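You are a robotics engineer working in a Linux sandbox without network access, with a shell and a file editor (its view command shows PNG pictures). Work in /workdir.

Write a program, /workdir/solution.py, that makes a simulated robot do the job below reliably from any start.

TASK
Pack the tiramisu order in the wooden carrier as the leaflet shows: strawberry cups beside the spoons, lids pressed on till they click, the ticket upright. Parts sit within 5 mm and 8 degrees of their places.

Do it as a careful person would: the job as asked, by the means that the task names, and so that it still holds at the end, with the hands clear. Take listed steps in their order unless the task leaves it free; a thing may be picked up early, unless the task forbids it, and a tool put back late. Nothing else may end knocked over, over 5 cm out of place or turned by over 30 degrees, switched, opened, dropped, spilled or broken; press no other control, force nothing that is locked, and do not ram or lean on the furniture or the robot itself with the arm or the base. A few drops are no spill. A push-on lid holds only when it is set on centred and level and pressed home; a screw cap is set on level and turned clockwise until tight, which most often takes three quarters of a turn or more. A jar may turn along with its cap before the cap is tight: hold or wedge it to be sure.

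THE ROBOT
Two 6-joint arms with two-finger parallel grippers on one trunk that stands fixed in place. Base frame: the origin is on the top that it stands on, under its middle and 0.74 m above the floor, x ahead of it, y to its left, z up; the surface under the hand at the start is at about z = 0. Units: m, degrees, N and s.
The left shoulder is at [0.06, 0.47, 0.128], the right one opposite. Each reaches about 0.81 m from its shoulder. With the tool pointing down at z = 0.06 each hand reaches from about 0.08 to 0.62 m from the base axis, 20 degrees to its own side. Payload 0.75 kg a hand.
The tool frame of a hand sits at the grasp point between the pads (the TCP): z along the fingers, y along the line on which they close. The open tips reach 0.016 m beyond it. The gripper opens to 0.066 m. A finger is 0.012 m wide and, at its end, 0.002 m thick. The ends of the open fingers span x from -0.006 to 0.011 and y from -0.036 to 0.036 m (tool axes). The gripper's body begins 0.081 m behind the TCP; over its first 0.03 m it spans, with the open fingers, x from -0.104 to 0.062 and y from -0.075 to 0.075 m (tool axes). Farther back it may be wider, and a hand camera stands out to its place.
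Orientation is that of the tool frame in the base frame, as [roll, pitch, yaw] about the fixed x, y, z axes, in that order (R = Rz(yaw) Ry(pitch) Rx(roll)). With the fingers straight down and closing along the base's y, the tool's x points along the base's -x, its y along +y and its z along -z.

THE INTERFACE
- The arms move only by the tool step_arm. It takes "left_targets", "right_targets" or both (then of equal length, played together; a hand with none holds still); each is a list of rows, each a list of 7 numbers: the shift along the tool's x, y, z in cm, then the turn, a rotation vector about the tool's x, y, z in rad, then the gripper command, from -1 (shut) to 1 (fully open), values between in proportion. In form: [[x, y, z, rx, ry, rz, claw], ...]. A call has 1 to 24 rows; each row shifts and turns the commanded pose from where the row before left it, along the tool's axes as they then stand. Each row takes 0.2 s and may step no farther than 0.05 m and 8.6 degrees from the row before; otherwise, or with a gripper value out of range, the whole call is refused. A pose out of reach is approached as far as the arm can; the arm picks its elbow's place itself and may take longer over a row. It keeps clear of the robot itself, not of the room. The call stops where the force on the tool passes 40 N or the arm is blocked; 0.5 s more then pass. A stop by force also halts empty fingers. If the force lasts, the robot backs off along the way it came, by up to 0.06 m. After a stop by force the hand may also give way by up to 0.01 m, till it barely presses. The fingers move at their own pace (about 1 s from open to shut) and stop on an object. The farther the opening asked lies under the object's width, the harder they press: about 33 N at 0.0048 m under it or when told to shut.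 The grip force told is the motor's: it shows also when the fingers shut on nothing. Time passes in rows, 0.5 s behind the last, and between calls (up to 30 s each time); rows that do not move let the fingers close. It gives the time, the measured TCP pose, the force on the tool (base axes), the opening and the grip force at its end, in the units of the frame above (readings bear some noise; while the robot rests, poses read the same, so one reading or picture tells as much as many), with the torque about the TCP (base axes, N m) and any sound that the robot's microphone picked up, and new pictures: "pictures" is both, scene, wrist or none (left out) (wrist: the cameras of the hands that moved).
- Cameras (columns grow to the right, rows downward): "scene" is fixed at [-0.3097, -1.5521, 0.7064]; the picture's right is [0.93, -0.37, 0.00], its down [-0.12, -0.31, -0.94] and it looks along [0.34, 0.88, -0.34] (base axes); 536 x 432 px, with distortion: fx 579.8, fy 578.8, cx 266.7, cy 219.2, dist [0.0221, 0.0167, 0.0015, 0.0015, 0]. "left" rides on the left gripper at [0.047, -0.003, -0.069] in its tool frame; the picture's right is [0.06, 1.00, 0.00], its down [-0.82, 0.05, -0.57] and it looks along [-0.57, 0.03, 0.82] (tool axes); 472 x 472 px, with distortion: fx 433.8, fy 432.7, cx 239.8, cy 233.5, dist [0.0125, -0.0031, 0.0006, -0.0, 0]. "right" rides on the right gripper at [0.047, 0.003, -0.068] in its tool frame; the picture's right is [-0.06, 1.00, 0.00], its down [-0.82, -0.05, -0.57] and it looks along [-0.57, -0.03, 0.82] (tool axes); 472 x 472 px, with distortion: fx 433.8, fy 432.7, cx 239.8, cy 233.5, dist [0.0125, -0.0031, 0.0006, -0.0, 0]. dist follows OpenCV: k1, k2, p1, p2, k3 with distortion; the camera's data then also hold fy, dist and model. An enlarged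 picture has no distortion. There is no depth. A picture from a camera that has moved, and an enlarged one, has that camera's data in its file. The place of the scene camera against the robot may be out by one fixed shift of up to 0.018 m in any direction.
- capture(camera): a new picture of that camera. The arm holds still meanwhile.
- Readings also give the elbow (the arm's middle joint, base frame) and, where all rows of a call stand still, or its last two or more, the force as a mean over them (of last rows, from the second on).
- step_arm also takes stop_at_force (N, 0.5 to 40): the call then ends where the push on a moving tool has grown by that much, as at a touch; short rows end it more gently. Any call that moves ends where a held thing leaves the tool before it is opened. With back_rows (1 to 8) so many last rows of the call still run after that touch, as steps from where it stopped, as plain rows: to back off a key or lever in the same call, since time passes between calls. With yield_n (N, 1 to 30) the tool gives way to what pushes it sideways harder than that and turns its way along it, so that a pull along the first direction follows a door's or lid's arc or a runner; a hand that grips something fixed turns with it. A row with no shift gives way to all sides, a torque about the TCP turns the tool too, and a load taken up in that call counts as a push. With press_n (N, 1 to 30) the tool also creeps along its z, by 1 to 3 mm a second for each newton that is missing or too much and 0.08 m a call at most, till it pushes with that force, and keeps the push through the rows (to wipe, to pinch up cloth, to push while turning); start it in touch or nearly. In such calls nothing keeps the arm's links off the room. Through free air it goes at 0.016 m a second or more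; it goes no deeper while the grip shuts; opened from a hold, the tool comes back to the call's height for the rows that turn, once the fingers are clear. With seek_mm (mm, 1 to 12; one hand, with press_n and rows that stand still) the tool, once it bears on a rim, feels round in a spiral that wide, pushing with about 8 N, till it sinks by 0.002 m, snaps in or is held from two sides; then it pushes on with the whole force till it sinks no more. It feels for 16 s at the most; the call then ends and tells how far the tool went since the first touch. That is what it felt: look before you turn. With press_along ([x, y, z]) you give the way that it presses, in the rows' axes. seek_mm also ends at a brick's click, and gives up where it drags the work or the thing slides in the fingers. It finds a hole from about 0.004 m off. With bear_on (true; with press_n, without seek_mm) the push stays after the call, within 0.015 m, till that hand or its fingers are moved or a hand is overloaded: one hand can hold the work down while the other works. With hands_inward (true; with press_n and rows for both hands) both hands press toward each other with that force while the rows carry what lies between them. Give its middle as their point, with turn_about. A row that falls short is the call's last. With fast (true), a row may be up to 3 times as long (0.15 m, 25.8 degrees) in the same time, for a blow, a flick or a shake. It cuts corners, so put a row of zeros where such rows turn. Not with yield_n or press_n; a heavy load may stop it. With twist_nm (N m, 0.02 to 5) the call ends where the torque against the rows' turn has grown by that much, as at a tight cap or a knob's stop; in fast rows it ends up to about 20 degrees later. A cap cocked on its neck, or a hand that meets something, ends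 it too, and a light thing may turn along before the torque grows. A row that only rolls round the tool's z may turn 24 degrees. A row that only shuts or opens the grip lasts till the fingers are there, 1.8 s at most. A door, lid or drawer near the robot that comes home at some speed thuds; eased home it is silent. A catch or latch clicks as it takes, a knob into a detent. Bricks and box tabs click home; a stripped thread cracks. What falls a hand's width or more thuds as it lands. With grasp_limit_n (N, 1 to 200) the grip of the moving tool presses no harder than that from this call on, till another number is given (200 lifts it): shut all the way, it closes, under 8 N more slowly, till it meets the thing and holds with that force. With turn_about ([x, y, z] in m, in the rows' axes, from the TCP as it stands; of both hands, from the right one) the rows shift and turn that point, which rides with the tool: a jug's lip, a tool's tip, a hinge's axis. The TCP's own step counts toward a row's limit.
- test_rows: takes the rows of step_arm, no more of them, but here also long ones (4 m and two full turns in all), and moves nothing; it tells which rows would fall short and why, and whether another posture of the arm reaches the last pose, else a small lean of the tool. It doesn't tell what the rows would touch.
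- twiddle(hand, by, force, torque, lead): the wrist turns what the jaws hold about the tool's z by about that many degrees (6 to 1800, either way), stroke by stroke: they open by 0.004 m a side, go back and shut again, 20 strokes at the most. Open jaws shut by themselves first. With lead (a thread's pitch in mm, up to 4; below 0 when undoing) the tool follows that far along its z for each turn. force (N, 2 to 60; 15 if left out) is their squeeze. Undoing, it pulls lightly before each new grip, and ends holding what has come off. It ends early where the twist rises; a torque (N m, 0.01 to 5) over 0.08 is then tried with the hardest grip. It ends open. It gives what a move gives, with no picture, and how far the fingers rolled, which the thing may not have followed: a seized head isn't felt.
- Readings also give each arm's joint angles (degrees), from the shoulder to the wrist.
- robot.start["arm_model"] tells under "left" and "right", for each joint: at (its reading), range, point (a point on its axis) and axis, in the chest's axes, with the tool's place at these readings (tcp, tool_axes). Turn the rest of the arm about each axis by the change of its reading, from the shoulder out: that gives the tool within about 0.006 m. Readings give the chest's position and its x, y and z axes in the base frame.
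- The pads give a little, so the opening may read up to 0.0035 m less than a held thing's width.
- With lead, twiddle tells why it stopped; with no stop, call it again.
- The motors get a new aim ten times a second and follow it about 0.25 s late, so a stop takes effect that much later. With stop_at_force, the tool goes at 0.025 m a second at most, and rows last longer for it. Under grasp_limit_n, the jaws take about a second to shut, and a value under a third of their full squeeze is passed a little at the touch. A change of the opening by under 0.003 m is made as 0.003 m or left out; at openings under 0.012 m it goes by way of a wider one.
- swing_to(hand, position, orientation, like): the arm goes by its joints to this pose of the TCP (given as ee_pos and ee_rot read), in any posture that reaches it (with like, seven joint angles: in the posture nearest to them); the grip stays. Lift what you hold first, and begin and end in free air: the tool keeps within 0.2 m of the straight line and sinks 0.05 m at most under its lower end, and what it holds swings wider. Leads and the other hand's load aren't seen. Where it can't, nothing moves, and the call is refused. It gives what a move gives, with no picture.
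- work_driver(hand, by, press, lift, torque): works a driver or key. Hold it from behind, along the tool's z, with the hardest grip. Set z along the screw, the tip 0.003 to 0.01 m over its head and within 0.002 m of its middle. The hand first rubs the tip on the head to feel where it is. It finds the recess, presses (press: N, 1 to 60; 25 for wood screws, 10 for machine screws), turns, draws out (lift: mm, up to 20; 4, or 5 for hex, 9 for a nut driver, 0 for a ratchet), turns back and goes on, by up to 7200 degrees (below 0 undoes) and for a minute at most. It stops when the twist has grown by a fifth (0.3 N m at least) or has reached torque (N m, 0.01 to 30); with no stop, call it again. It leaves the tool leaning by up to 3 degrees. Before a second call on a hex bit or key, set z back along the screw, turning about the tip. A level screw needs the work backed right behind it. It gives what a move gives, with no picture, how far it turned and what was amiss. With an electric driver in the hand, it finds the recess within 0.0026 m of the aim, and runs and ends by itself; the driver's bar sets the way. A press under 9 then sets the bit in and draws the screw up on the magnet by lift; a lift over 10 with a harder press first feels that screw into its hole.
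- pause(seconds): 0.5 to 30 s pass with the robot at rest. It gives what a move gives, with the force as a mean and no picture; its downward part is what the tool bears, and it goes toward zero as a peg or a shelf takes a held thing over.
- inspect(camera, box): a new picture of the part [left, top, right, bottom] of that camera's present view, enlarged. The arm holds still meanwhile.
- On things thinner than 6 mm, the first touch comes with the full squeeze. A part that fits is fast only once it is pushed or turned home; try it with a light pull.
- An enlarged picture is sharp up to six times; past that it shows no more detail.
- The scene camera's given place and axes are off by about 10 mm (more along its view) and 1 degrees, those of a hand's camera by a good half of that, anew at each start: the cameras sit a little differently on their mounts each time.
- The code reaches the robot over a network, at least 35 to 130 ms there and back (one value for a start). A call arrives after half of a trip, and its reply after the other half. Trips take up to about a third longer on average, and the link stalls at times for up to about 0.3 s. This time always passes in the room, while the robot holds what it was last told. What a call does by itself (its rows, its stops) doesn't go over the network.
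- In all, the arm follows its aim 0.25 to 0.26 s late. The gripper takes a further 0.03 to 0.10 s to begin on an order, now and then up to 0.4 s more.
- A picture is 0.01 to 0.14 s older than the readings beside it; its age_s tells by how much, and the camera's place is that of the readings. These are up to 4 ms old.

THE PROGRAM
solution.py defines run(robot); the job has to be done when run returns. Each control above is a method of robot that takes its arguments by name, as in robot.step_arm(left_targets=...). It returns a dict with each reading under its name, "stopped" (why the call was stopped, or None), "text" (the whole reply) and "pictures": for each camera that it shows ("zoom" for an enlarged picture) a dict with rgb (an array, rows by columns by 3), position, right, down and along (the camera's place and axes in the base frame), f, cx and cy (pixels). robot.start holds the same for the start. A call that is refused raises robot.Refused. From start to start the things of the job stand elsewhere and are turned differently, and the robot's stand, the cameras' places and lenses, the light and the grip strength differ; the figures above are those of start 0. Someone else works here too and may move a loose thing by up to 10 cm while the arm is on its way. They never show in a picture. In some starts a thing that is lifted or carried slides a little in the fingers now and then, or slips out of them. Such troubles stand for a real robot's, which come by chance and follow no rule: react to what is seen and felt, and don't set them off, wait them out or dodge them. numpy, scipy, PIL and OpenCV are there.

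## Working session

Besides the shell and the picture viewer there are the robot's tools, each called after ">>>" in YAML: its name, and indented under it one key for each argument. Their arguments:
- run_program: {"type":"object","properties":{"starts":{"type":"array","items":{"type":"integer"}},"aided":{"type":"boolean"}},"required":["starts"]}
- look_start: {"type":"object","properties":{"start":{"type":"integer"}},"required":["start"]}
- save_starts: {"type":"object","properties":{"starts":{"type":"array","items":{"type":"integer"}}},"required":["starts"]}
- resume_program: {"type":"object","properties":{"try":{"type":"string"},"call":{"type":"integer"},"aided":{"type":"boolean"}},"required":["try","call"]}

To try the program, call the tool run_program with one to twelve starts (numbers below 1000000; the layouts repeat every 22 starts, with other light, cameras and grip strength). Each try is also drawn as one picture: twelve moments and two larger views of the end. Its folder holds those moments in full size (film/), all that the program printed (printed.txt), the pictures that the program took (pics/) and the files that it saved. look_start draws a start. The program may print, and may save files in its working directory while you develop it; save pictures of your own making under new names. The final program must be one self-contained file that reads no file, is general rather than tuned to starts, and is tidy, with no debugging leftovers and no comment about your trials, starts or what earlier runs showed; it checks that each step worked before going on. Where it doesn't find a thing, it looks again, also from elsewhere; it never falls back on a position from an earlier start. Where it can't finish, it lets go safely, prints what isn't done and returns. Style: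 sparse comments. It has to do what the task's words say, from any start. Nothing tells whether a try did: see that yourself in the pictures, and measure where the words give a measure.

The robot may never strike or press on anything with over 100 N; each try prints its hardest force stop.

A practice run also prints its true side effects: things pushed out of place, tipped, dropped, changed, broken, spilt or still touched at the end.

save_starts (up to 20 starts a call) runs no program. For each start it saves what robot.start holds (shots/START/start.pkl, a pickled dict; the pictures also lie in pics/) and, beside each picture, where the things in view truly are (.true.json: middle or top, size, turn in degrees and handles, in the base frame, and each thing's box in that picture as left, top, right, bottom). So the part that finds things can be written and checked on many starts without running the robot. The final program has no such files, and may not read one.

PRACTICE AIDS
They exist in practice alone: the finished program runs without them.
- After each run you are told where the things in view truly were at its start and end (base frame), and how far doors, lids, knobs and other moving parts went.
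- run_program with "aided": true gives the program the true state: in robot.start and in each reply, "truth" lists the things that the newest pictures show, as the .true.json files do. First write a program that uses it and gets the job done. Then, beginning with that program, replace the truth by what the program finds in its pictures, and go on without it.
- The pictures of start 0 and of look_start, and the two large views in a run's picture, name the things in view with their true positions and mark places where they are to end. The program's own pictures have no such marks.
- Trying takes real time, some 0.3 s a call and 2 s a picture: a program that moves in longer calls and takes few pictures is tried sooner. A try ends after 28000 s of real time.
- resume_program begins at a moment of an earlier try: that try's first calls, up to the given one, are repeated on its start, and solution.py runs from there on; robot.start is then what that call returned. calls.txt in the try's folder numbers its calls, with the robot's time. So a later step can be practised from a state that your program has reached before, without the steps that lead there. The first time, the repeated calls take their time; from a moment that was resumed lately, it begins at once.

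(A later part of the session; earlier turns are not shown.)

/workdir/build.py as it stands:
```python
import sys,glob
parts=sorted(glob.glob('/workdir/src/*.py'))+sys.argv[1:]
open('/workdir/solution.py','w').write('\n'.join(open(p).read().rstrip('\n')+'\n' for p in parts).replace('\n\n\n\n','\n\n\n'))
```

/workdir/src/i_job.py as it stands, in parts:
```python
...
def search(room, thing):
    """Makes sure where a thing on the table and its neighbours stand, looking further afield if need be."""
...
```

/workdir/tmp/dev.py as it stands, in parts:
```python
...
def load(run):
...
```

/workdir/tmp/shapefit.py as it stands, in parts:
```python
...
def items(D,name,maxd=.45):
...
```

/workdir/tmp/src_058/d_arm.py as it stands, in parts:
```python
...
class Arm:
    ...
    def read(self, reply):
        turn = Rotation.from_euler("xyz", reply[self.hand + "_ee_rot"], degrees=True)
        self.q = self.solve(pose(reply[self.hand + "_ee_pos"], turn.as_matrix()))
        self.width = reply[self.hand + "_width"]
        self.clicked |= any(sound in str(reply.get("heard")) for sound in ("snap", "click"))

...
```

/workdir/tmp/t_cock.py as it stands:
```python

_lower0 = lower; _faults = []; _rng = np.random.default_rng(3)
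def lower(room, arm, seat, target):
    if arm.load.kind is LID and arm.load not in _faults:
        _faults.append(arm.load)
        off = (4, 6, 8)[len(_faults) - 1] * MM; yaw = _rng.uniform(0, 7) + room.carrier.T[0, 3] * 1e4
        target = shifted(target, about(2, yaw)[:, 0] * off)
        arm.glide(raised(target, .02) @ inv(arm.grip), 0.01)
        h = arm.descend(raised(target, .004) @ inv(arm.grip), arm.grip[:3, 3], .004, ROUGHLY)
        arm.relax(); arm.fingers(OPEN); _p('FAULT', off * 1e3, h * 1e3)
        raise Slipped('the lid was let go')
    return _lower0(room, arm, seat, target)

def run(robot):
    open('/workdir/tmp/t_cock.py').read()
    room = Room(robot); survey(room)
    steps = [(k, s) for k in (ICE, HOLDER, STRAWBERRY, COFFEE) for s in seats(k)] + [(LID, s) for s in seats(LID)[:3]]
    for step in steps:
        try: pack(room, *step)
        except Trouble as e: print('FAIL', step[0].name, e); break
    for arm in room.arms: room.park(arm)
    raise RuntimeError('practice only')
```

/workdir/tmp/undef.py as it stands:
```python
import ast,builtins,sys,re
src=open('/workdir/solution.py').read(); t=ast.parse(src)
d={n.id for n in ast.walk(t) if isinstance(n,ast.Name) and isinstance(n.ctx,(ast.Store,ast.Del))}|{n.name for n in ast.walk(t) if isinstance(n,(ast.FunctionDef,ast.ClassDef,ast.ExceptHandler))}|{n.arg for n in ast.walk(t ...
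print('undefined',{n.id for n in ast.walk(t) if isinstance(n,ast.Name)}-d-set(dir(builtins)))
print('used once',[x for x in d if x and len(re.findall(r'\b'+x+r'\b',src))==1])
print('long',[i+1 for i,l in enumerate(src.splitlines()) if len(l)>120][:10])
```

```bash
cd /workdir; cp tmp/final_058.py solution.py; for r in runs/062_*; do echo == $r; awk '/FAULT/{f=1} f' $r/out.txt | grep -v "fit#.*\(carrie\|strawb\|coffee\|BAD\)" | grep -v "descend\|shut\|  search ->" | cut -c1-150 | head -75; done
```

```text
== runs/062_start6002
 358   488 FAULT 4.0 1.142218078366973
 358   488 lower TROUBLE the lid was let go
 358   488 place TROUBLE the lid was let go
 358   488 recover   
 361   492 search  carrier
 364   498 check  lid
 366   500    fit#351 r lid OK 0.68/0.68 39 [-4.8 -0.8  0.2 -0.0  0.0 -0.0] tru [ 5.4  5.4 -4.0] y-163 t15
 366   500 relay  lid  
 366   500 pick  right lid   tilt -8 w56
 368   522    fit#356 r lid OK 0.66/0.66 63 [ 1.0  0.5  7.6  0.5 -1.9  0.1] tru [6.1 4.5 3.1] y-163 t15
 379   534    fit#357 r lid OK 0.81/0.81 63 [ 0.3  0.1 -0.8  1.1 -2.2 -0.0] tru [6.5 3.9 2.3] y-163 t15
 379   534 put_back  right
 382   540    fit#358 r lid OK 0.72/0.72 57 [-0.0 -0.0 -2.5  0.4 -0.7 -0.0] tru [7.2 4.3 3.5] y-163 t13
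 382   540    fit#359 r lid OK 0.76/0.78 61 [ 0.0  0.0 -2.7  0.9 -1.4 -0.0] tru [7.1 4.2 3.3] y-163 t13
 398   557 search  lid
 400   559    fit#360 r lid OK 1.00/1.00 96 [ 0.3  0.4 -0.0  0.0 -0.0 -0.0] tru [7.4 4.7 0.2] y61 t0
 400   559 pick  right lid   tilt 0 w56
 402   562    fit#361 r lid OK 0.79/0.86 76 [-0.2 -0.3 -0.2 -0.1  0.0  0.0] tru [7.2 4.4 0.1] y148 t0
 414   574    fit#362 r lid OK 0.85/0.87 66 [ 0.0  0.3 -0.4  1.5 -0.4  0.0] tru [ 6.9  4.3 -1.1] y148 t0
 420   586    fit#365 r lid OK 0.87/0.90 68 [-0.0  0.0 -0.0  0.1 -0.1  0.0] tru [ 7.0  4.6 -1.1] y148 t2
 420   586    fit#367 l lid OK 0.96/0.96 49 [-0.7 -0.9  1.5 -0.6  0.5  0.1] tru [ 5.5  5.7 -0.2] y148 t2
 430   594    fit#369 r lid OK 0.75/0.76 53 [-0.2  0.0  1.9  1.9 -0.8 -0.0] tru [6.5 4.9 0.6] y149 t5
 430   594    fit#371 l lid OK 1.00/1.00 43 [-1.4 -1.5 -0.4  0.7 -0.4 -0.0] tru [5.2 6.6 0.4] y149 t5
 431   596   lower -> False
 433   596    fit#373 r lid OK 0.81/0.81 62 [ 0.3  0.2 -0.2  0.9 -0.7 -0.0] tru [ 7.1  4.4 -0.2] y149 t3
 433   596    fit#375 l lid OK 0.90/0.90 46 [-0.9 -1.0  0.8  0.1 -0.3  0.1] tru [ 5.7  5.6 -0.7] y149 t3
 444   604   lower -> True
 447   608 press_on right lid
 459   624 !! step_arm None {'heard': 'snap'}
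 460   625    press [ 9 12 16] [-0.0  0.1  0.0  0.0  0.0  0.0]
 461   627   press_on -> True
 461   627 check  lid
 465   637    fit#383 r lid OK 0.93/0.93 68 [ 1.2  1.5  0.0 -0.0 -0.0  0.0] tru [6.3 6.1 0.1] y151 t0
 465   637 pack  lid 
 465   637 search  lid
 467   640    fit#388 r lid OK 1.00/1.00 96 [-0.4 -0.4  0.5  0.0 -0.0  0.0] tru [8.7 7.1 0.8] y89 t0
 467   640 pick  right lid   tilt 0 w56
 469   642    fit#389 r lid OK 0.83/0.83 80 [ 0.3  0.1 -0.1 -0.0  0.0 -0.1] tru [8.9 7.2 0.2] y89 t0
 482   656    fit#390 r lid OK 0.91/0.96 71 [-0.0  0.0 -0.6  0.6 -1.1 -0.0] tru [ 9.0  7.1 -0.8] y89 t0
 488   664    fit#393 r lid OK 0.88/0.88 69 [-0.0 -0.0  0.1 -0.1  0.1 -0.0] tru [ 6.2  4.8 -0.0] y89 t1
 488   664    fit#395 l lid OK 1.00/1.00 38 [-0.5 -0.5  0.2  0.1  0.1 -0.0] tru [ 5.1  5.3 -0.1] y89 t1
 497   673 FAULT 6.0 2.0508672247789015
 497   673 lower TROUBLE the lid was let go
 497   673 place TROUBLE the lid was let go
 497   673 recover   
 500   677 search  carrier
 503   683 check  lid
 509   690 search  lid
 570   782 UNSEEN
 570   782 relay  lid  
 570   782 pick  right lid   tilt 0 w56
 572   805    fit#558 r lid OK 0.90/0.90 85 [  7.9   6.5   4.4 -10.7  14.5  -0.2] tru [6.8 4.3 0.3] y-18 t18
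 585   820    fit#559 r lid OK 0.94/0.96 72 [ 0.1  0.5 -0.1  0.5 -0.3 -0.0] tru [ 7.0  4.5 -0.5] y-18 t18
 585   820 put_back  right
 587   824    fit#560 r lid OK 0.85/0.88 66 [ 0.0  0.1 -0.1  0.2 -0.3  0.0] tru [ 7.8  3.7 -0.2] y-17 t1
 605   844 search  lid
 607   846    fit#561 r lid OK 1.00/1.00 96 [ 0.1 -0.1  0.0 -0.0 -0.0 -0.0] tru [6.9 3.9 0.3] y-107 t0
 607   846 pick  right lid   tilt 0 w56
 609   849    fit#562 r lid OK 0.79/0.90 76 [-0.5  0.2 -0.0 -0.0  0.0 -0.1] tru [6.4 4.1 0.2] y-20 t0
 621   861    fit#563 r lid OK 0.85/0.90 66 [ 0.0  0.5 -0.1  1.3 -0.0 -0.0] tru [ 6.6  3.7 -1.0] y-20 t1
 627   869    fit#566 r lid OK 0.91/0.91 72 [-0.0  0.2 -0.4  1.6 -0.1  0.0] tru [ 4.8  5.3 -1.2] y-20 t1
 627   869    fit#568 l lid OK 0.98/0.98 81 [-0.2 -0.0  0.9 -2.1 -0.0  0.0] tru [ 4.7  6.4 -0.2] y-21 t1
 640   880    fit#570 r lid OK 0.90/0.90 57 [ 0.1  0.2 -0.0  1.5 -0.1 -0.0] tru [ 5.0  4.6 -0.3] y-20 t0
 640   880    fit#572 l lid OK 0.87/0.87 26 [-0.2  0.1 -0.2  0.0 -0.1 -0.0] tru [5.2 4.9 0.4] y-20 t0
 640   880   lower -> True
 643   884 press_on right lid
 654   899 !! step_arm None {'heard': 'snap'}
 655   900    press [ 3  5 20] [-0.1 -0.0 -0.0 -0.1  0.1 -0.0]
 656   901   press_on -> True
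 656   901 check  lid
 660   909    fit#574 r lid OK 0.99/0.99 70 [ 0.8  0.4  0.0 -0.0  0.0  0.0] tru [5.5 5.2 0.6] y-20 t0
 660   909 pack  lid 
 660   909 search  lid
 662   913    fit#579 r lid OK 1.00/1.00 96 [ 0.6  0.1  1.2  0.1 -0.1  0.0] tru [12.6  5.7  1.4] y-40 t0
 662   913 pick  right lid   tilt 16 w56
== runs/062_start6010
 342   481 FAULT 4.0 1.447401229526385
 342   481 lower TROUBLE the lid was let go
 342   481 place TROUBLE the lid was let go
 342   481 recover   
 345   485 search  carrier
 348   492 check  lid
 354   498 search  lid
 378   536    fit#368 l lid OK 1.00/1.00 24 [  7.6 -12.7   2.2  -0.2  -0.1   0.1] tru [1.6 1.4 2.5] y90 t0
 402   570    fit#411 l lid OK 0.85/0.85 23 [ 4.7 -8.9  3.5 -0.3 -0.1  0.0] tru [ 82.6 -22.8   3.8] y90 t0
 402   570    fit#412 l lid OK 0.95/0.95 21 [ 6.8 -8.4  3.9 -0.3 -0.2 -0.1] tru [ 84.7 -22.4   4.2] y90 t0
 414   586    fit#435 l lid OK 1.00/1.00 20 [ 1.8  0.7  0.2 -0.0 -0.0  0.0] tru [ 3.8 -1.3  0.4] y90 t0
 414   586    fit#444 l lid OK 0.83/0.83 24 [  7.5 -10.9   4.5  -0.4  -0.2   0.1] tru [ 81.4 -20.9   4.8] y90 t0
 414   586 UNSEEN
 414   586 relay  lid  
 414   586 pick  left lid   tilt -8 w56
 416   608    fit#463 l lid OK 0.85/0.85 79 [ 1.5  2.5  4.6 -8.7  2.0  0.2] tru [ 5.3 -0.5 -0.3] y-101 t12
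 428   622    fit#464 l lid OK 0.95/0.95 73 [-0.4  0.3  1.2 -1.7 -1.5 -0.0] tru [ 5.4 -1.0  0.2] y-101 t10
 428   622 put_back  left
 430   625    fit#465 l lid OK 0.96/0.99 73 [ 0.0 -0.1  0.2 -0.8 -0.4 -0.0] tru [ 5.4 -1.5 -0.3] y-100 t5
 444   641 search  lid
 446   643    fit#466 l lid OK 1.00/1.00 96 [-0.6  1.1 -1.0  0.0 -0.1 -0.1] tru [ 6.0 -1.2 -0.8] y-131 t0
 446   643 pick  left lid   tilt 0 w56
 448   645    fit#467 l lid OK 1.00/1.00 96 [-0.1  0.3 -0.8  0.0  0.0  0.1] tru [ 5.9 -1.0 -0.5] y79 t0
 461   659    fit#468 l lid OK 0.93/0.94 74 [ 0.0  0.0 -0.9 -0.0  0.1  0.0] tru [ 5.5 -0.9 -1.9] y79 t1
 467   668    fit#471 l lid OK 0.88/0.88 70 [ 0.0  0.0 -0.0  0.1  0.2 -0.0] tru [ 4.3 -1.0 -0.7] y79 t0
 467   668    fit#473 r lid OK 1.00/1.00 77 [-0.3  0.3  0.6 -0.0 -0.1 -0.0] tru [ 4.7 -0.6 -0.2] y80 t0
 478   677    fit#475 l lid OK 0.89/0.89 47 [ 0.3 -0.1  0.3  0.8  1.6 -0.0] tru [ 4.3 -1.0 -0.1] y79 t0
 478   677   lower -> True
 481   681 press_on left lid
 493   697 !! step_arm None {'heard': 'snap'}
 494   697    press [ 3 -4 19] [ 0.0  0.1 -0.0  0.1 -0.0  0.0]
 495   699   press_on -> True
 495   699 check  lid
 499   707    fit#479 l lid OK 1.00/1.00 65 [ 1.6 -0.5 -0.1  0.0  0.0 -0.0] tru [ 5.2 -0.2  0.3] y79 t0
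 499   707 pack  lid 
 499   707 search  lid
 502   714    fit#484 r lid OK 1.00/1.00 96 [ 0.2  0.0 -0.0 -0.0  0.0  0.0] tru [ 4.7 -1.7  0.2] y90 t0
 502   714 pick  right lid   tilt 24 w56
 504   717    fit#486 r lid OK 0.77/0.78 46 [-0.1 -0.3 -0.0  0.0 -0.0  0.1] tru [ 4.6 -2.0  0.2] y90 t0
 519   733    fit#487 r lid OK 0.78/0.87 62 [-0.3 -0.2  0.8 -0.3  0.5 -0.0] tru [ 4.9 -1.8  0.6] y90 t0
 525   742    fit#490 r lid OK 0.65/0.90 51 [ 0.1  0.1 -0.1  0.1 -0.1 -0.1] tru [ 5.0 -1.4  0.1] y90 t1
 525   742    fit#492 l lid OK 1.00/1.00 66 [ 0.3  0.3 -0.7  0.4 -0.2  0.1] tru [ 5.3 -0.9 -0.3] y90 t1
 537   755 FAULT 6.0 1.9730457165398896
 537   755 lower TROUBLE the lid was let go
 537   755 place TROUBLE the lid was let go
 537   755 recover   
 540   758 search  carrier
 543   766 check  lid
 549   772 search  lid
 595   835    fit#615 l lid OK 0.93/0.93 26 [ 7.3 -9.4  4.0 -0.3 -0.2  0.0] tru [174.2 115.6   4.3] y-87 t0
 595   835    fit#616 l lid OK 0.83/0.83 24 [  8.2 -10.6   4.8  -0.3  -0.3   0.0] tru [175.1 114.5   5.0] y-87 t0
 607   851    fit#649 l lid OK 0.93/0.93 26 [ 7.3 -9.4  4.0 -0.3 -0.2  0.0] tru [174.2 115.6   4.3] y-87 t0
 607   851 UNSEEN
 607   851 relay  lid  
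 607   851 pick  left lid   tilt -8 w56
 609   871    fit#671 l lid OK 0.80/0.85 77 [ -4.1  -4.7   3.7  10.9 -11.9  -0.2] tru [ 5.8  0.0 -1.3] y-166 t16
 622   886    fit#672 l lid OK 0.86/0.88 69 [ 0.5  0.4  0.5  1.6 -1.4 -0.0] tru [ 6.7  0.9 -1.4] y-165 t16
 622   886 put_back  left
 624   889    fit#673 l lid OK 0.90/0.91 72 [ 0.0  0.0  0.2  0.7 -0.4 -0.1] tru [ 5.6 -0.4 -1.3] y-164 t2
 633   900 search  lid
 635   903    fit#674 l lid OK 1.00/1.00 96 [-0.3 -0.6 -1.1 -0.0 -0.1 -0.0] tru [ 5.6 -0.7 -0.9] y-104 t0
 635   903 pick  left lid   tilt 0 w56
 637   905    fit#675 l lid OK 1.00/1.00 96 [-0.1  0.4 -0.7  0.0  0.0  0.2] tru [ 5.5 -0.3 -0.4] y106 t0
 650   918    fit#676 l lid OK 0.91/0.92 72 [ 0.0 -0.0 -1.0 -0.2 -0.4  0.0] tru [ 5.8 -0.6 -2.4] y106 t0
 656   927    fit#679 l lid OK 0.89/0.89 70 [ 0.0 -0.0 -0.1 -0.2 -0.3  0.0] tru [ 5.1 -0.7 -1.1] y107 t0
 656   927    fit#681 r lid OK 0.90/0.90 78 [-0.4  0.5  1.2  0.3  0.5 -0.0] tru [ 5.7 -0.5 -0.1] y107 t0
 665   935    fit#683 l lid OK 0.88/0.88 57 [ 0.3 -0.2  0.1 -0.2 -0.2  0.0] tru [ 4.6 -1.4 -0.6] y107 t0
 665   935   lower -> True
 668   940 press_on left lid
 679   954 !! step_arm None {'heard': 'snap'}
 680   955    press [ 0 -1 20] [-0.1  0.0  0.1  0.0  0.1  0.0]
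 681   957   press_on -> True
 681   957 check  lid
 685   966    fit#687 l lid OK 1.00/1.00 96 [ 1.0  0.4 -0.4  0.0  0.0 -0.0] tru [ 3.5 -0.5 -0.3] y108 t0
 685   966 pack  lid 
```

```bash
cd /workdir && awk '/ 685 +966 pack/{f=1} f' runs/062_start6010/out.txt | grep -v "fit#.*\(carrie\|strawb\|BAD\)" | grep -v "shut\|  search ->" | cut -c1-170 | tail -32; python3 - <<'EOF'
import pickle
L=pickle.load(open('/workdir/runs/062_start6010/log.pkl','rb'))
last={}
for i,(n,k,r) in enumerate(L):
    tr=r.get('truth'); 
    if not tr or i<780: continue
    tr=tr['things'] if isinstance(tr,dict) else tr
    print(i,[(t['name'][:6],[round(c*1e3,1) for c in t['centre']],t['tilt']) for t in tr if abs(t['centre'][0]-.287)<.01 and abs(t['centre'][1]-.002)<.01])
EOF
```

```text
 804  1149    fit#889 l lid OK 0.80/0.82 61 [ 1.1 -1.0  2.5  4.1  4.1  0.0] tru [ 4.8 -1.1  2.6] y2 t22
 804  1149 put_back  left
 806  1152    fit#890 l lid OK 0.82/0.84 62 [-0.2  0.2 -0.3  1.9  2.1  0.0] tru [ 5.4 -1.5  1.3] y3 t14
 818  1166    descend gate 5: 16.4/0.4 8.0/1.6 7.8/1.3 8.1/1.3 8.6/0.3 6.6/0.9 6.5/0.2 5.9/0.5 4.6/0.3 2.7/0.4 2.4/0.5!3 2.3/0.5!5 [0.0 0.1 0.0]
 821  1170 search  lid
 823  1172    fit#891 l lid OK 1.00/1.00 96 [-0.2  0.9 -0.9  0.0 -0.1 -0.1] tru [ 5.7 -0.9 -0.7] y-26 t0
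 823  1172 pick  left lid   tilt 0 w56
 825  1175    fit#892 l lid OK 0.98/0.98 94 [-0.2  0.1 -0.7  0.0  0.0  0.1] tru [ 5.5 -0.8 -0.5] y-176 t0
 834  1184    descend gate 16: 26.9/0.4 17.3/3.6 17.7/0.3 16.1/0.4 12.9/0.5 10.1/0.3 7.3/0.4 2.7/1.2 -0.2/0.5 [-0.3 -0.4  0.2]
 837  1188    fit#893 l lid OK 0.91/0.92 71 [ 0.2 -0.1 -1.1 -0.2 -0.3 -0.0] tru [ 5.4 -0.7 -2.2] y-176 t1
 843  1196    fit#902 l lid OK 0.79/0.79 62 [ 0.0 -0.0 -0.1 -0.1 -0.2  0.0] tru [ 4.7 -0.8 -1.2] y-176 t1
 843  1196    fit#904 r lid OK 1.00/1.00 69 [-0.6  0.3  1.0  0.5  0.6  0.0] tru [ 5.0 -0.2 -0.2] y-176 t1
 853  1207    descend gate 7: 22.2/0.5 14.9/1.1 14.2/1.0 12.8/0.9 10.4/0.4 7.3/1.4 6.5/1.2 6.5/0.3 2.7/0.7 0.8/1.3 0.4/1.3 [0.3 0.1 0.1]
 855  1207    fit#909 l lid OK 0.84/0.84 37 [-0.0  0.0  0.1  0.1  0.4  0.0] tru [ 5.2 -1.0 -0.7] y-176 t0
 855  1207   lower -> True
 857  1210 !! step_arm None {'heard': 'snap'}
 858  1212 press_on left lid
 870  1228    descend gate 8: 33.9/2.5 28.6/1.6 19.4/0.7 12.0/0.8 10.7/0.6 8.3/0.5 4.1/0.4 2.8/0.3 2.7/0.5 2.7/0.8!3 2.7/1.1!5 2.7/1.5!7 [ 0.6  0.4 -0.0]
 871  1228    press [ 5 -8 19] [-0.0  0.0 -0.0  0.1  0.0  0.0]
 872  1230   press_on -> True
 872  1230 check  lid
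 876  1238    fit#913 l lid OK 0.93/0.93 55 [ 2.9 -0.8  0.0  0.0  0.0  0.0] tru [ 4.6 -0.5 -0.2] y-176 t0
 876  1238    fit#916 l coffee OK 0.87/0.87 61 [-0.3 -0.5  0.1 -0.0 -0.1 -0.0] tru [ 4.4 -0.6  0.6] y-111 t0
Traceback (most recent call last):
  File "solution.py", line 2141, in run
    try: _run(r)
         ~~~~^^^
  File "solution.py", line 2060, in run
    raise RuntimeError('practice only')
RuntimeError: practice only

 877  1242 end, real 1039 s
780 [('coffee', [286.0, 4.0, 35.0], 0)]
781 [('coffee', [286.0, 4.0, 35.0], 0)]
782 [('coffee', [286.0, 4.0, 35.0], 0)]
783 [('coffee', [286.0, 4.0, 35.0], 0)]
784 [('coffee', [286.0, 4.0, 35.0], 0)]
785 [('coffee', [286.0, 4.0, 35.0], 0)]
786 [('coffee', [286.0, 4.0, 35.0], 0)]
787 [('coffee', [286.0, 4.0, 35.0], 0)]
788 [('coffee', [286.0, 4.0, 35.0], 0)]
789 [('coffee', [286.0, 4.0, 35.0], 0)]
790 [('coffee', [286.0, 4.0, 35.0], 0)]
791 [('coffee', [286.0, 4.0, 35.0], 0)]
792 [('coffee', [286.0, 4.0, 35.0], 0)]
793 [('coffee', [286.0, 4.0, 35.0], 0)]
794 [('coffee', [286.0, 4.0, 35.0], 0)]
795 [('coffee', [286.0, 4.0, 35.0], 0)]
796 [('coffee', [286.0, 4.0, 35.0], 0)]
797 [('coffee', [286.0, 4.0, 35.0], 0)]
798 [('coffee', [286.0, 4.0, 35.0], 0)]
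799 [('coffee', [286.0, 4.0, 35.0], 0)]
800 [('coffee', [286.0, 4.0, 35.0], 0)]
801 [('coffee', [286.0, 4.0, 35.0], 0)]
802 [('coffee', [286.0, 4.0, 35.0], 0)]
803 [('coffee', [286.0, 4.0, 35.0], 0)]
804 [('coffee', [286.0, 4.0, 35.0], 0)]
805 [('coffee', [286.0, 4.0, 35.0], 0)]
806 [('coffee', [286.0, 4.0, 35.0], 0)]
807 [('coffee', [286.0, 4.0, 35.0], 0)]
808 [('coffee', [286.0, 4.0, 35.0], 0)]
809 [('coffee', [286.0, 4.0, 35.0], 0)]
810 [('coffee', [286.0, 4.0, 35.0], 0)]
811 [('coffee', [286.0, 4.0, 35.0], 0)]
812 [('coffee', [286.0, 4.0, 35.0], 0)]
813 [('coffee', [286.0, 4.0, 35.0], 0)]
814 [('coffee', [286.0, 4.0, 35.0], 0)]
815 [('coffee', [286.0, 4.0, 35.0], 0)]
816 [('coffee', [286.0, 4.0, 35.0], 0)]
817 [('coffee', [286.0, 4.0, 35.0], 0)]
818 [('coffee', [286.0, 4.0, 35.0], 0)]
819 [('coffee', [286.0, 4.0, 35.0], 0)]
820 [('coffee', [286.0, 4.0, 35.0], 0)]
821 [('coffee', [286.0, 4.0, 35.0], 0)]
822 [('coffee', [286.0, 4.0, 35.0], 0)]
823 [('coffee', [286.0, 4.0, 35.0], 0)]
824 [('coffee', [286.0, 4.0, 35.0], 0)]
825 [('coffee', [286.0, 4.0, 35.0], 0)]
826 [('coffee', [286.0, 4.0, 35.0], 0)]
827 [('coffee', [286.0, 4.0, 35.0], 0)]
828 [('coffee', [286.0, 4.0, 35.0], 0)]
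829 [('coffee', [286.0, 4.0, 35.0], 0)]
830 [('coffee', [286.0, 4.0, 35.0], 0)]
831 [('coffee', [286.0, 4.0, 35.0], 0)]
832 [('coffee', [286.0, 4.0, 35.0], 0)]
833 [('coffee', [286.0, 4.0, 35.0], 0)]
834 [('coffee', [286.0, 4.0, 35.0], 0)]
835 [('coffee', [286.0, 4.0, 35.0], 0)]
836 [('coffee', [286.0, 4.0, 35.0], 0)]
837 [('coffee', [286.0, 4.0, 35.0], 0)]
838 [('coffee', [286.0, 4.0, 35.0], 0), ('domed ', [287.0, 4.0, 94.0], 0)]
839 [('coffee', [286.0, 4.0, 35.0], 0), ('domed ', [286.0, 4.0, 93.0], 0)]
840 [('coffee', [286.0, 4.0, 35.0], 0), ('domed ', [286.0, 4.0, 93.0], 0)]
841 [('coffee', [286.0, 4.0, 35.0], 0), ('domed ', [286.0, 4.0, 89.0], 1)]
842 [('coffee', [286.0, 4.0, 35.0], 0), ('domed ', [286.0, 4.0, 89.0], 1)]
843 [('coffee', [286.0, 4.0, 35.0], 0), ('domed ', [286.0, 4.0, 89.0], 1)]
844 [('coffee', [286.0, 4.0, 35.0], 0), ('domed ', [285.0, 3.0, 82.0], 0)]
845 [('coffee', [286.0, 4.0, 35.0], 0), ('domed ', [285.0, 3.0, 81.0], 0)]
846 [('coffee', [286.0, 4.0, 35.0], 0), ('domed ', [285.0, 3.0, 80.0], 0)]
847 [('coffee', [286.0, 4.0, 35.0], 0), ('domed ', [285.0, 4.0, 77.0], 0)]
848 [('coffee', [286.0, 4.0, 35.0], 0), ('domed ', [285.0, 5.0, 74.0], 0)]
849 [('coffee', [286.0, 4.0, 35.0], 0), ('domed ', [285.0, 5.0, 73.0], 0)]
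850 [('coffee', [286.0, 3.0, 35.0], 1), ('domed ', [286.0, 4.0, 73.0], 0)]
851 [('coffee', [286.0, 4.0, 35.0], 0), ('domed ', [286.0, 3.0, 69.0], 1)]
852 [('coffee', [286.0, 3.0, 35.0], 0), ('domed ', [286.0, 3.0, 67.0], 1)]
853 [('coffee', [286.0, 3.0, 35.0], 0), ('domed ', [286.0, 3.0, 67.0], 0)]
854 [('coffee', [286.0, 3.0, 35.0], 0), ('domed ', [286.0, 3.0, 67.0], 0)]
855 [('coffee', [286.0, 3.0, 35.0], 0), ('domed ', [286.0, 3.0, 67.0], 0)]
856 [('coffee', [286.0, 3.0, 35.0], 0), ('domed ', [286.0, 3.0, 67.0], 0)]
857 [('coffee', [286.0, 3.0, 35.0], 0), ('domed ', [286.0, 3.0, 67.0], 0)]
858 [('coffee', [286.0, 3.0, 35.0], 0), ('domed ', [286.0, 3.0, 67.0], 0)]
859 [('coffee', [286.0, 3.0, 35.0], 0), ('domed ', [286.0, 3.0, 67.0], 0)]
860 [('coffee', [286.0, 3.0, 35.0], 0), ('domed ', [286.0, 3.0, 67.0], 0)]
861 [('coffee', [286.0, 3.0, 35.0], 0), ('domed ', [286.0, 3.0, 67.0], 0)]
862 [('coffee', [286.0, 3.0, 35.0], 0), ('domed ', [286.0, 3.0, 67.0], 0)]
863 [('coffee', [286.0, 3.0, 35.0], 0), ('domed ', [286.0, 3.0, 67.0], 0)]
864 [('coffee', [286.0, 3.0, 35.0], 0), ('domed ', [286.0, 3.0, 67.0], 0)]
865 [('coffee', [286.0, 3.0, 35.0], 0), ('domed ', [286.0, 3.0, 67.0], 0)]
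866 [('coffee', [286.0, 3.0, 35.0], 0), ('domed ', [286.0, 3.0, 67.0], 0)]
867 [('coffee', [286.0, 3.0, 35.0], 0), ('domed ', [287.0, 3.0, 67.0], 0)]
868 [('coffee', [286.0, 3.0, 35.0], 0), ('domed ', [287.0, 2.0, 67.0], 0)]
869 [('coffee', [287.0, 3.0, 35.0], 0), ('domed ', [287.0, 2.0, 67.0], 0)]
870 [('coffee', [287.0, 2.0, 35.0], 0), ('domed ', [287.0, 2.0, 67.0], 0)]
871 [('coffee', [287.0, 2.0, 35.0], 0), ('domed ', [287.0, 2.0, 67.0], 0)]
872 [('coffee', [287.0, 2.0, 35.0], 0), ('domed ', [287.0, 2.0, 67.0], 0)]
873 [('coffee', [287.0, 2.0, 35.0], 0), ('domed ', [287.0, 2.0, 67.0], 0)]
874 [('coffee', [287.0, 2.0, 35.0], 0), ('domed ', [287.0, 2.0, 67.0], 0)]
875 [('coffee', [287.0, 2.0, 35.0], 0), ('domed ', [287.0, 2.0, 67.0], 0)]
876 [('coffee', [287.0, 2.0, 35.0], 0), ('domed ', [287.0, 2.0, 67.0], 0)]
877 [('coffee', [287.0, 2.0, 35.0], 0), ('domed ', [287.0, 2.0, 67.0], 0)]
```

```bash
cd /workdir && python3 - <<'EOF'
import glob,re,pickle,collections
early=[];n=0;steps=collections.Counter()
for f in sorted(glob.glob('runs/0[2-6]*/out.txt')):
    ls=open(f).read().split('\n'); inpress=False
    for i,l in enumerate(ls):
        if re.search(r'press_on (left|right)',l): inpress=True
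        if 'press_on ->' in l or 'press_on TROUBLE' in l: inpress=False
        if "'snap'" in l:
            n+=1
            if not inpress: early.append((f,l[:60],[x[11:90] for x in ls[i-3:i] if 'fit#' not in x]))
        if '   press [' in l: steps[l.split('press')[1].count('[')-1]+=1
print(n,len(early),sorted(steps.items()))
for e in early: print(e)
L=pickle.load(open('runs/062_start6010/log.pkl','rb'))
for i in list(range(852,859))+list(range(866,873)):
    nme,k,r=L[i]; print(i,nme,r['t'],r['left_wrist_force'],r['left_width'],r['left_finger_force'],r.get('heard'))
print(L[857][2]['text'][:900])
t=L[876][2]['truth']; t=t['things'] if isinstance(t,dict) else t
print([x for x in t if 'lid' in x['name']])
EOF
```

```text
467 5 [(1, 191), (2, 212), (3, 45), (4, 14), (5, 5), (8, 2), (15, 2)]
('runs/023_start16/out.txt', " 528   753 !! step_arm None {'heard': 'snap'}", [])
('runs/028_start28/out.txt', " 445   598 !! step_arm None {'heard': 'snap'}", [])
('runs/030_start45/out.txt', " 336   489 !! step_arm None {'heard': 'snap'}", [])
('runs/030_start48/out.txt', " 414   569 !! step_arm None {'heard': 'snap'}", ['  lower -> True'])
('runs/062_start6010/out.txt', " 857  1210 !! step_arm None {'heard': 'snap'}", ['  lower -> True'])
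852 step_arm 1205.8 [3.2, -5.0, 8.2] 0.055 9.0 None
853 step_arm 1206.8 [-3.9, 6.5, 4.4] 0.055 8.6 NoneTraceback (most recent call last):
  File "<stdin>", line 16, in <module>
KeyError: 't'
```

```bash
cd /workdir && python3 - <<'EOF'
import glob,re,pickle,collections
L=pickle.load(open('runs/062_start6010/log.pkl','rb'))
for i in list(range(851,859))+list(range(866,873)):
    nme,k,r=L[i]; print(i,nme,r.get('t'),r.get('left_wrist_force'),r.get('left_width'),r.get('left_finger_force'),r.get('heard'))
t=L[876][2]['truth']; t=t['things'] if isinstance(t,dict) else t
print([x for x in t if 'lid' in x['name']][:2])
for run,c in (('023_start16',528),('028_start28',445),('030_start45',336),('030_start48',414)):
    ls=open(f'runs/{run}/out.txt').read().split('\n'); i=[k for k,l in enumerate(ls) if "'snap'" in l and l.split()[0]==str(c)][0]
    print(run); print('\n'.join(l[:140] for l in ls[i-2:i+16] if 'fit#' not in l))
    L=pickle.load(open(f'runs/{run}/log.pkl','rb'))
    for j in (c-1,c+3,c+25,len(L)-1):
        t=L[j][2].get('truth')
        if t: t=t['things'] if isinstance(t,dict) else t; print(j,[x['centre'] for x in t if 'lid' in x['name'] and x['centre'][2]>.05])
EOF
```

```text
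851 step_arm 1204.8 [-0.7, 0.3, 4.6] 0.055 9.2 None
852 step_arm 1205.8 [3.2, -5.0, 8.2] 0.055 9.0 None
853 step_arm 1206.8 [-3.9, 6.5, 4.4] 0.055 8.6 None
854 capture None None None None None
855 capture None None None None None
856 step_arm 1208.0 [7.8, -15.6, 5.3] 0.055 9.2 None
857 step_arm 1209.8 [-2.4, 4.6, -0.8] 0.066 0.0 snap
858 step_arm 1211.8 [-1.0, 1.6, -7.7] 0.066 0.1 None
866 step_arm 1223.8 [1.3, -5.1, 6.6] 0.0 0.1 None
867 step_arm 1224.8 [1.3, -1.7, 9.5] 0.0 0.0 None
868 step_arm 1225.8 [6.0, -11.6, 16.4] 0.0 0.0 None
869 step_arm 1226.7 [6.6, -9.9, 18.5] 0.0 0.1 None
870 step_arm 1227.7 [5.4, -9.5, 21.1] 0.0 0.2 None
871 step_arm 1228.5 [4.9, -8.1, 18.9] 0.0 0.1 None
872 step_arm 1230.3 [-2.2, 4.4, -6.4] 0.0 0.1 None
[{'name': 'domed lid', 'centre': [0.183, -0.366, 0.008], 'size': [0.056, 0.056, 0.016], 'yaw': -7.0, 'tilt': 0, 'foot_top_z': [0.0, 0.017]}, {'name': 'domed lid', 'centre': [0.287, 0.002, 0.067], 'size': [0.056, 0.056, 0.016], 'yaw': 131.0, 'tilt': 0, 'foot_top_z': [0.059, 0.076]}]
023_start16
 528   753 !! step_arm None {'heard': 'snap'}
 528   753    descend gate 7: 22.9/1.4 11.5/1.1 9.4/2.4 10.8/1.3 12.9/1.1 11.7/0.5 8.3/0.8 6.5/0.5 2.2/0.6 1.2/0.4 1.1/0.1 1.0/0.2 1.0/1.6 0
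 530   753   lower -> True
 532   757 press_on right lid
 533   761    shut 0.0 F 0.0
 542   770    descend gate 8: 16.4/5.3 14.3/1.5 10.2/0.7 7.9/1.1 5.4/0.6 5.4/0.7 5.4/0.6 5.2/0.6!3 5.0/0.7!4 5.0/0.6!5 [-0.3  0.0 -0.0]
 543   771    press [-1  2 11] [-0.1 -0.0  0.0  0.0  0.0  0.0]
 544   773   press_on -> True
 544   773 check  lid
527 [[0.352, 0.093, 0.066], [0.244, 0.164, 0.067], [0.338, 0.179, 0.066], [0.255, 0.078, 0.066]]
531 [[0.352, 0.093, 0.066], [0.243, 0.165, 0.066], [0.338, 0.179, 0.066], [0.255, 0.078, 0.066]]
553 [[0.352, 0.093, 0.066], [0.244, 0.165, 0.066], [0.338, 0.179, 0.066], [0.255, 0.079, 0.066]]
784 [[0.352, 0.093, 0.066], [0.244, 0.165, 0.066], [0.338, 0.179, 0.066], [0.255, 0.079, 0.066]]
028_start28
 445   598 !! step_arm None {'heard': 'snap'}
 445   598    descend gate 7: 20.9/3.3 17.5/2.4 12.0/0.5 11.8/0.3 10.1/1.0 10.2/1.3 10.9/0.7 9.8/1.0 9.6/0.8 9.0/0.3 6.8/0.4 3.8/0.9 1.6/0.9
 447   598   lower -> True
 449   601 press_on right lid
 450   606    shut 0.2 F 0.0
 460   616    descend gate 8: 22.1/1.3 15.2/0.8 14.2/1.2 10.1/1.1 7.7/0.8 4.4/0.7 3.6/0.8 1.9/1.2 1.6/1.3 1.6/1.4!4 1.6/1.4!5 [-0.7  0.4  0.
 461   616    press [ 2  5 12] [0.0 0.0 0.0 0.0 0.0 0.0]
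 462   618   press_on -> True
 462   618 check  lid
444 [[0.245, 0.004, 0.067], [0.373, -0.003, 0.066], [0.303, 0.065, 0.066]]
448 [[0.245, 0.004, 0.066], [0.373, -0.003, 0.066], [0.303, 0.065, 0.066]]
470 [[0.245, 0.004, 0.066], [0.373, -0.003, 0.066], [0.303, 0.065, 0.066]]
802 [[0.245, 0.004, 0.066], [0.313, -0.064, 0.066], [0.373, -0.004, 0.066], [0.304, 0.065, 0.066]]
030_start45
 336   489 !! step_arm None {'heard': 'snap'}
 336   489    descend gate 7: 23.8/0.3 15.7/1.4 10.6/0.5 9.7/0.4 9.3/0.5 6.2/0.2 5.2/0.6 3.6/1.0 1.3/0.8 1.0/1.2 -0.3/1.3 [-0.2  0.2  0.1]
 338   489   lower -> True
 340   493 press_on right lid
 341   497    shut 0.0 F 15.4
 353   509    descend gate 8: 28.9/1.6 22.7/0.6 14.9/0.3 10.1/0.6 7.6/0.0 7.3/0.3 4.6/0.2 2.5/0.6 2.4/0.6 2.4/1.1!3 2.6/1.6!5 2.4/1.4!7 2.3/
 354   510    press [ 2  3 16] [0.0 0.0 0.0 0.0 0.0 0.0]
 355   512   press_on -> True
 355   512 check  lid
335 [[0.331, 0.026, 0.068]]
339 [[0.331, 0.025, 0.066]]
361 [[0.331, 0.026, 0.066]]
761 [[0.331, 0.026, 0.066], [0.324, 0.121, 0.066], [0.416, 0.034, 0.066]]
030_start48
 413   567   lower -> True
 414   569 !! step_arm None {'heard': 'snap'}
 415   571 press_on right lid
 416   575    shut 0.0 F 0.2
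 429   589    descend gate 8: 26.9/1.1!-3 20.6/0.4 13.5/1.4 10.8/1.3 10.6/2.0 5.7/0.8 5.4/1.1 5.3/1.2 5.4/2.0 5.2/0.8 4.9/1.1!3 5.0/0.8!5 5.
 430   590    press [ -7 -19   8] [-0.0  0.0  0.0  0.1  0.1  0.0]
 431   591   press_on -> True
 431   591 check  lid
 435   601 pack  lid 
 435   601 search  lid
413 [[0.212, 0.046, 0.066], [0.261, 0.13, 0.067]]
417 [[0.212, 0.046, 0.066], [0.261, 0.13, 0.067]]
439 [[0.212, 0.046, 0.066], [0.262, 0.13, 0.067]]
768 [[0.334, 0.089, 0.066], [0.286, 0.004, 0.066], [0.212, 0.046, 0.066], [0.262, 0.131, 0.067]]
```

```bash
cd /workdir && cat > solution.py <<'EOF'
def run(robot):
    open('/workdir/tmp/t_cock.py').read()
    for k in range(14):
        r = robot.step_arm(left_targets=[[0, 0, 0.25, 0, 0, 0, -1], [0, 0, 0, 0, 0, 0, -1]], pictures="wrist")
        t = r['truth']; t = t['things'] if isinstance(t, dict) else t
        print(r['left_wrist_force'], r.get('heard'), r['stopped'], [(x['centre'], x['tilt']) for x in t if 'lid' in x['name'] and abs(x['centre'][0] - .287) < .01])
        if r['stopped'] or r['left_wrist_force'][2] > 33: break
    robot.step_arm(left_targets=[[0, 0, -2, 0, 0, 0, -1]] * 4)
    raise RuntimeError('practice only')
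EOF
sed -n 866,873p runs/062_start6010/calls.txt
```

```text
866 1223.8 s step_arm
867 1224.8 s step_arm
868 1225.8 s step_arm
869 1226.7 s step_arm
870 1227.7 s step_arm
871 1228.5 s step_arm
872 1230.3 s step_arm
873 1234.1 s step_arm
```

>>> resume_program:
  try: "062_start6010"
  call: 870
  aided: true

```text
start 6010: the program crashed; ended at 1237 s after 9 calls; force stops 0; side effects: none; picture: runs/063_start6010/film.png
truly, at the start (base frame, m): wooden dessert carrier middle [0.261, 0.065, 0.02], turned 150.0 degrees; ice pack middle [0.4, 0.549, 0.012], turned -124.0 degrees; card pot holder middle [0.358, 0.335, 0.029], turned -93.0 degrees; coffee tiramisu cup middle [0.281, -0.172, 0.03], turned 110.0 degrees; strawberry tiramisu cup middle [0.191, -0.209, 0.03], turned 34.0 degrees; coffee tiramisu cup middle [0.38, -0.139, 0.03], turned -16.0 degrees; strawberry tiramisu cup middle [0.379, -0.244, 0.03], turned 12.0 degrees; wooden dessert spoon middle [0.503, 0.465, 0.053], turned -90.0 degrees; wooden dessert spoon middle [0.503, 0.425, 0.053], turned -90.0 degrees; wooden dessert spoon middle [0.497, 0.385, 0.053], turned -90.0 degrees; wooden dessert spoon middle [0.503, 0.345, 0.053], turned -90.0 degrees; order ticket middle [0.502, 0.265, 0.049], turned -90.0 degrees; domed lid middle [0.183, -0.366, 0.008], turned -7.0 degrees; domed lid middle [0.385, -0.353, 0.008], turned 87.0 degrees; domed lid middle [0.468, -0.106, 0.008], turned -124.0 degrees; domed lid middle [0.478, -0.218, 0.008], turned -90.0 degrees
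truly, at the end (base frame, m): wooden dessert carrier middle [0.261, 0.065, 0.02], turned 150.0 degrees; ice pack middle [0.274, 0.065, 0.017], turned 150.0 degrees; card pot holder middle [0.274, 0.064, 0.06], turned -30.0 degrees; coffee tiramisu cup middle [0.335, 0.087, 0.035], turned 125.0 degrees; strawberry tiramisu cup middle [0.212, 0.044, 0.035], turned 35.0 degrees; coffee tiramisu cup middle [0.288, 0.001, 0.035], turned -2.0 degrees; wooden dessert spoon middle [0.503, 0.465, 0.053], turned -90.0 degrees; wooden dessert spoon middle [0.503, 0.425, 0.053], turned -90.0 degrees; wooden dessert spoon middle [0.497, 0.385, 0.053], turned -90.0 degrees; wooden dessert spoon middle [0.503, 0.345, 0.053], turned -90.0 degrees; order ticket middle [0.502, 0.265, 0.049], turned -90.0 degrees; domed lid middle [0.183, -0.366, 0.008], turned -7.0 degrees; domed lid middle [0.288, 0.0, 0.067], turned 131.0 degrees; domed lid middle [0.212, 0.044, 0.066], turned -139.0 degrees; domed lid middle [0.26, 0.128, 0.066], turned 177.0 degrees; leaflet middle [0.628, -0.045, 0.133], turned -91.0 degrees
[4.7, -9.5, 21.0] None None [([0.287, 0.002, 0.067], 0)]
[4.2, -8.6, 22.8] None None [([0.287, 0.001, 0.067], 0)]
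[4.7, -6.9, 25.6] None None [([0.288, 0.001, 0.067], 0)]
[3.3, -6.8, 27.1] None None [([0.288, 0.001, 0.067], 0)]
[4.9, -7.6, 28.4] None None [([0.288, 0.0, 0.067], 0)]
[4.3, -7.5, 30.1] None None [([0.288, 0.0, 0.067], 0)]
[4.6, -8.0, 32.9] None None [([0.288, 0.0, 0.067], 0)]
[3.0, -7.5, 36.3] None None [([0.288, -0.001, 0.067], 0)]
Traceback (most recent call last):
  File "solution.py", line 9, in run
    raise RuntimeError('practice only')
RuntimeError: practice only
```

```bash
cd /workdir && cp tmp/final_058.py solution.py
```

```text
(no output)
```

```bash
cd /workdir && python3 build.py; python3 tmp/undef.py; wc -l solution.py; grep -n -i -E "truth|open\(|logger|imwrite|pickle|LOG" solution.py; diff <(cat tmp/final_058.py) solution.py | head -200
```

```text
undefined set()
used once []
long []
2037 solution.py
390:# hue (degrees) and least saturation in the plane of log(R/G), log(G/B)
414:        logs = np.log(cv2.GaussianBlur(self.rgb, (0, 0), 0.8) + 3)
415:        chroma = logs[..., :2] - logs[..., 1:]
416:        self.level = logs.mean(2)
381c381,384
< FLAT, LONG = (SPOON, TICKET), (ICE, HOLDER)
---
> # a cup on its side with its mouth towards x, and the layers of cream that then show from above
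> ON_ITS_SIDE = pose(UP * 23 * MM, about(1, 86 * DEG)) @ pose(-UP * 32 * MM)
> STRIPES = Kind("stripes", LID.shape, [box(-17, -5, -21, 21, 0, 1), box(6, 17, -22, 22, 0, 1)], 42, 2)
> FLAT, LONG, CUPS = (SPOON, TICKET), (ICE, HOLDER), (STRAWBERRY, COFFEE)
978a982,985
>     @property
>     def toppled(self):
>         return self.T is not None and self.T[2, 2] < 0.5
> 
1222c1229
<     if before is not None and confirm(room, thing, views, [before], STILL):
---
>     if before is not None and not thing.toppled and confirm(room, thing, views, [before], STILL):
1232a1240,1255
> def locate_toppled(room, cup, views, area=TABLE):
>     """Finds a cup that lies on its side; the uneven layers tell which end is its mouth."""
>     fits, cov = [], spread(0.5, 4, 3, 6, 1, 0.1)
>     others = [thing for thing in room.standing(cup) if thing.kind.round]
>     for view in views:
>         for T in candidates([view], STRIPES, area, 6):
>             if all(apart(T, other.T) > 0.045 for other in others):
>                 ways = (T @ flat(x, 0, yaw) @ ON_ITS_SIDE for x in (-6 * MM, 0, 6 * MM) for yaw in (0, np.pi))
>                 fits += [sight(room, view, cup, way, cov) for way in ways]
>     fits = [fit for fit in fits if fit.support > 0.7 and fit.count >= 50]
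>     if fits:
>         T = max(fits, key=lambda fit: fit.count * fit.support ** 2).T
>         room.put(cup, flat(*carry(T, UP * 32 * MM)[:2], np.arctan2(T[1, 2], T[0, 2])) @ ON_ITS_SIDE)
>     return bool(fits)
> 
> 
1389a1413
> WAIST_HOLD = Hold(ANY, 36, 8, 47, 66, 15)
1457a1482,1498
> def plan_righting(room, cup):
>     """The arm and grasp with which a toppled cup is best turned upright, and a free spot for it."""
>     hold, options = WAIST_HOLD, []
>     spots = sorted((T for T in SPOTS if room.vacant(cup, T)), key=lambda T: apart(T, cup.T))
>     for arm, tilt in itertools.product(room.arms, np.array([-62, -54, -46, -38, 38, 46, 54, 62]) * DEG):
>         grasps = hold.grasps(tilt)
>         grasp = grasps[np.argmin((cup.T @ grasps)[:, 2, 2])]
>         if spots and clearance(arm, np.array([cup.T, spots[0]]) @ grasp, HAND_BALLS, []).min() > 0.012:
>             taking = effort(room, arm, cup.T @ grasp[None], cup, hold.opening)[0]
>             options += [(taking + effort(room, arm, T @ grasps, cup, hold.opening).min() + apart(T, cup.T),
>                          arm, grasp, T) for T in spots if taking < np.inf]
>     cost, *way = min(options, key=lambda option: option[0], default=[np.inf])
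>     if cost == np.inf:
>         raise Trouble(f"the toppled {cup.kind.name} is out of reach")
>     return way
> 
> 
1827c1868
<     return False
---
>     return thing.kind in CUPS and locate_toppled(room, thing, views)
1854c1895
<         things += [cup for cup in room.all_of(STRAWBERRY, COFFEE) if cup.base and cup is not thing]
---
>         things += [cup for cup in room.all_of(*CUPS) if cup.base and cup is not thing]
1891a1933,1947
> def stand_up(room, cup):
>     """Sets a toppled cup on its foot, after a closer look at how it lies."""
>     view = overview(room, cup, steep=1)
>     if view and not locate_toppled(room, cup, [view], cup.T[:2, 3:] + [-0.07, 0.07]):
>         raise Trouble(f"the {cup.kind.name} isn't where it was")
>     arm, grasp, spot = plan_righting(room, cup)
>     room.park(arm.partner)
>     pick(room, arm, cup, WAIST_HOLD, grasp)
>     room.put(cup, spot)
>     put_back(room, arm)
>     require(room, cup)
>     if cup.toppled:
>         raise Trouble(f"the {cup.kind.name} has toppled again")
> 
> 
1930a1987,1988
>             if thing.toppled:
>                 stand_up(room, thing)
1936c1994
<                 cup = min(room.all_of(STRAWBERRY, COFFEE), key=lambda cup: apart(cup.seat, seat))
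---
>                 cup = min(room.all_of(*CUPS), key=lambda cup: apart(cup.seat, seat))
```

```bash
cd /workdir && cp solution.py tmp/final_064.py && rm -rf tmp/src_064 && cp -r src tmp/src_064 && python3 -c "import ast;ast.parse(open('solution.py').read());print('ok')"
```

```text
ok
```

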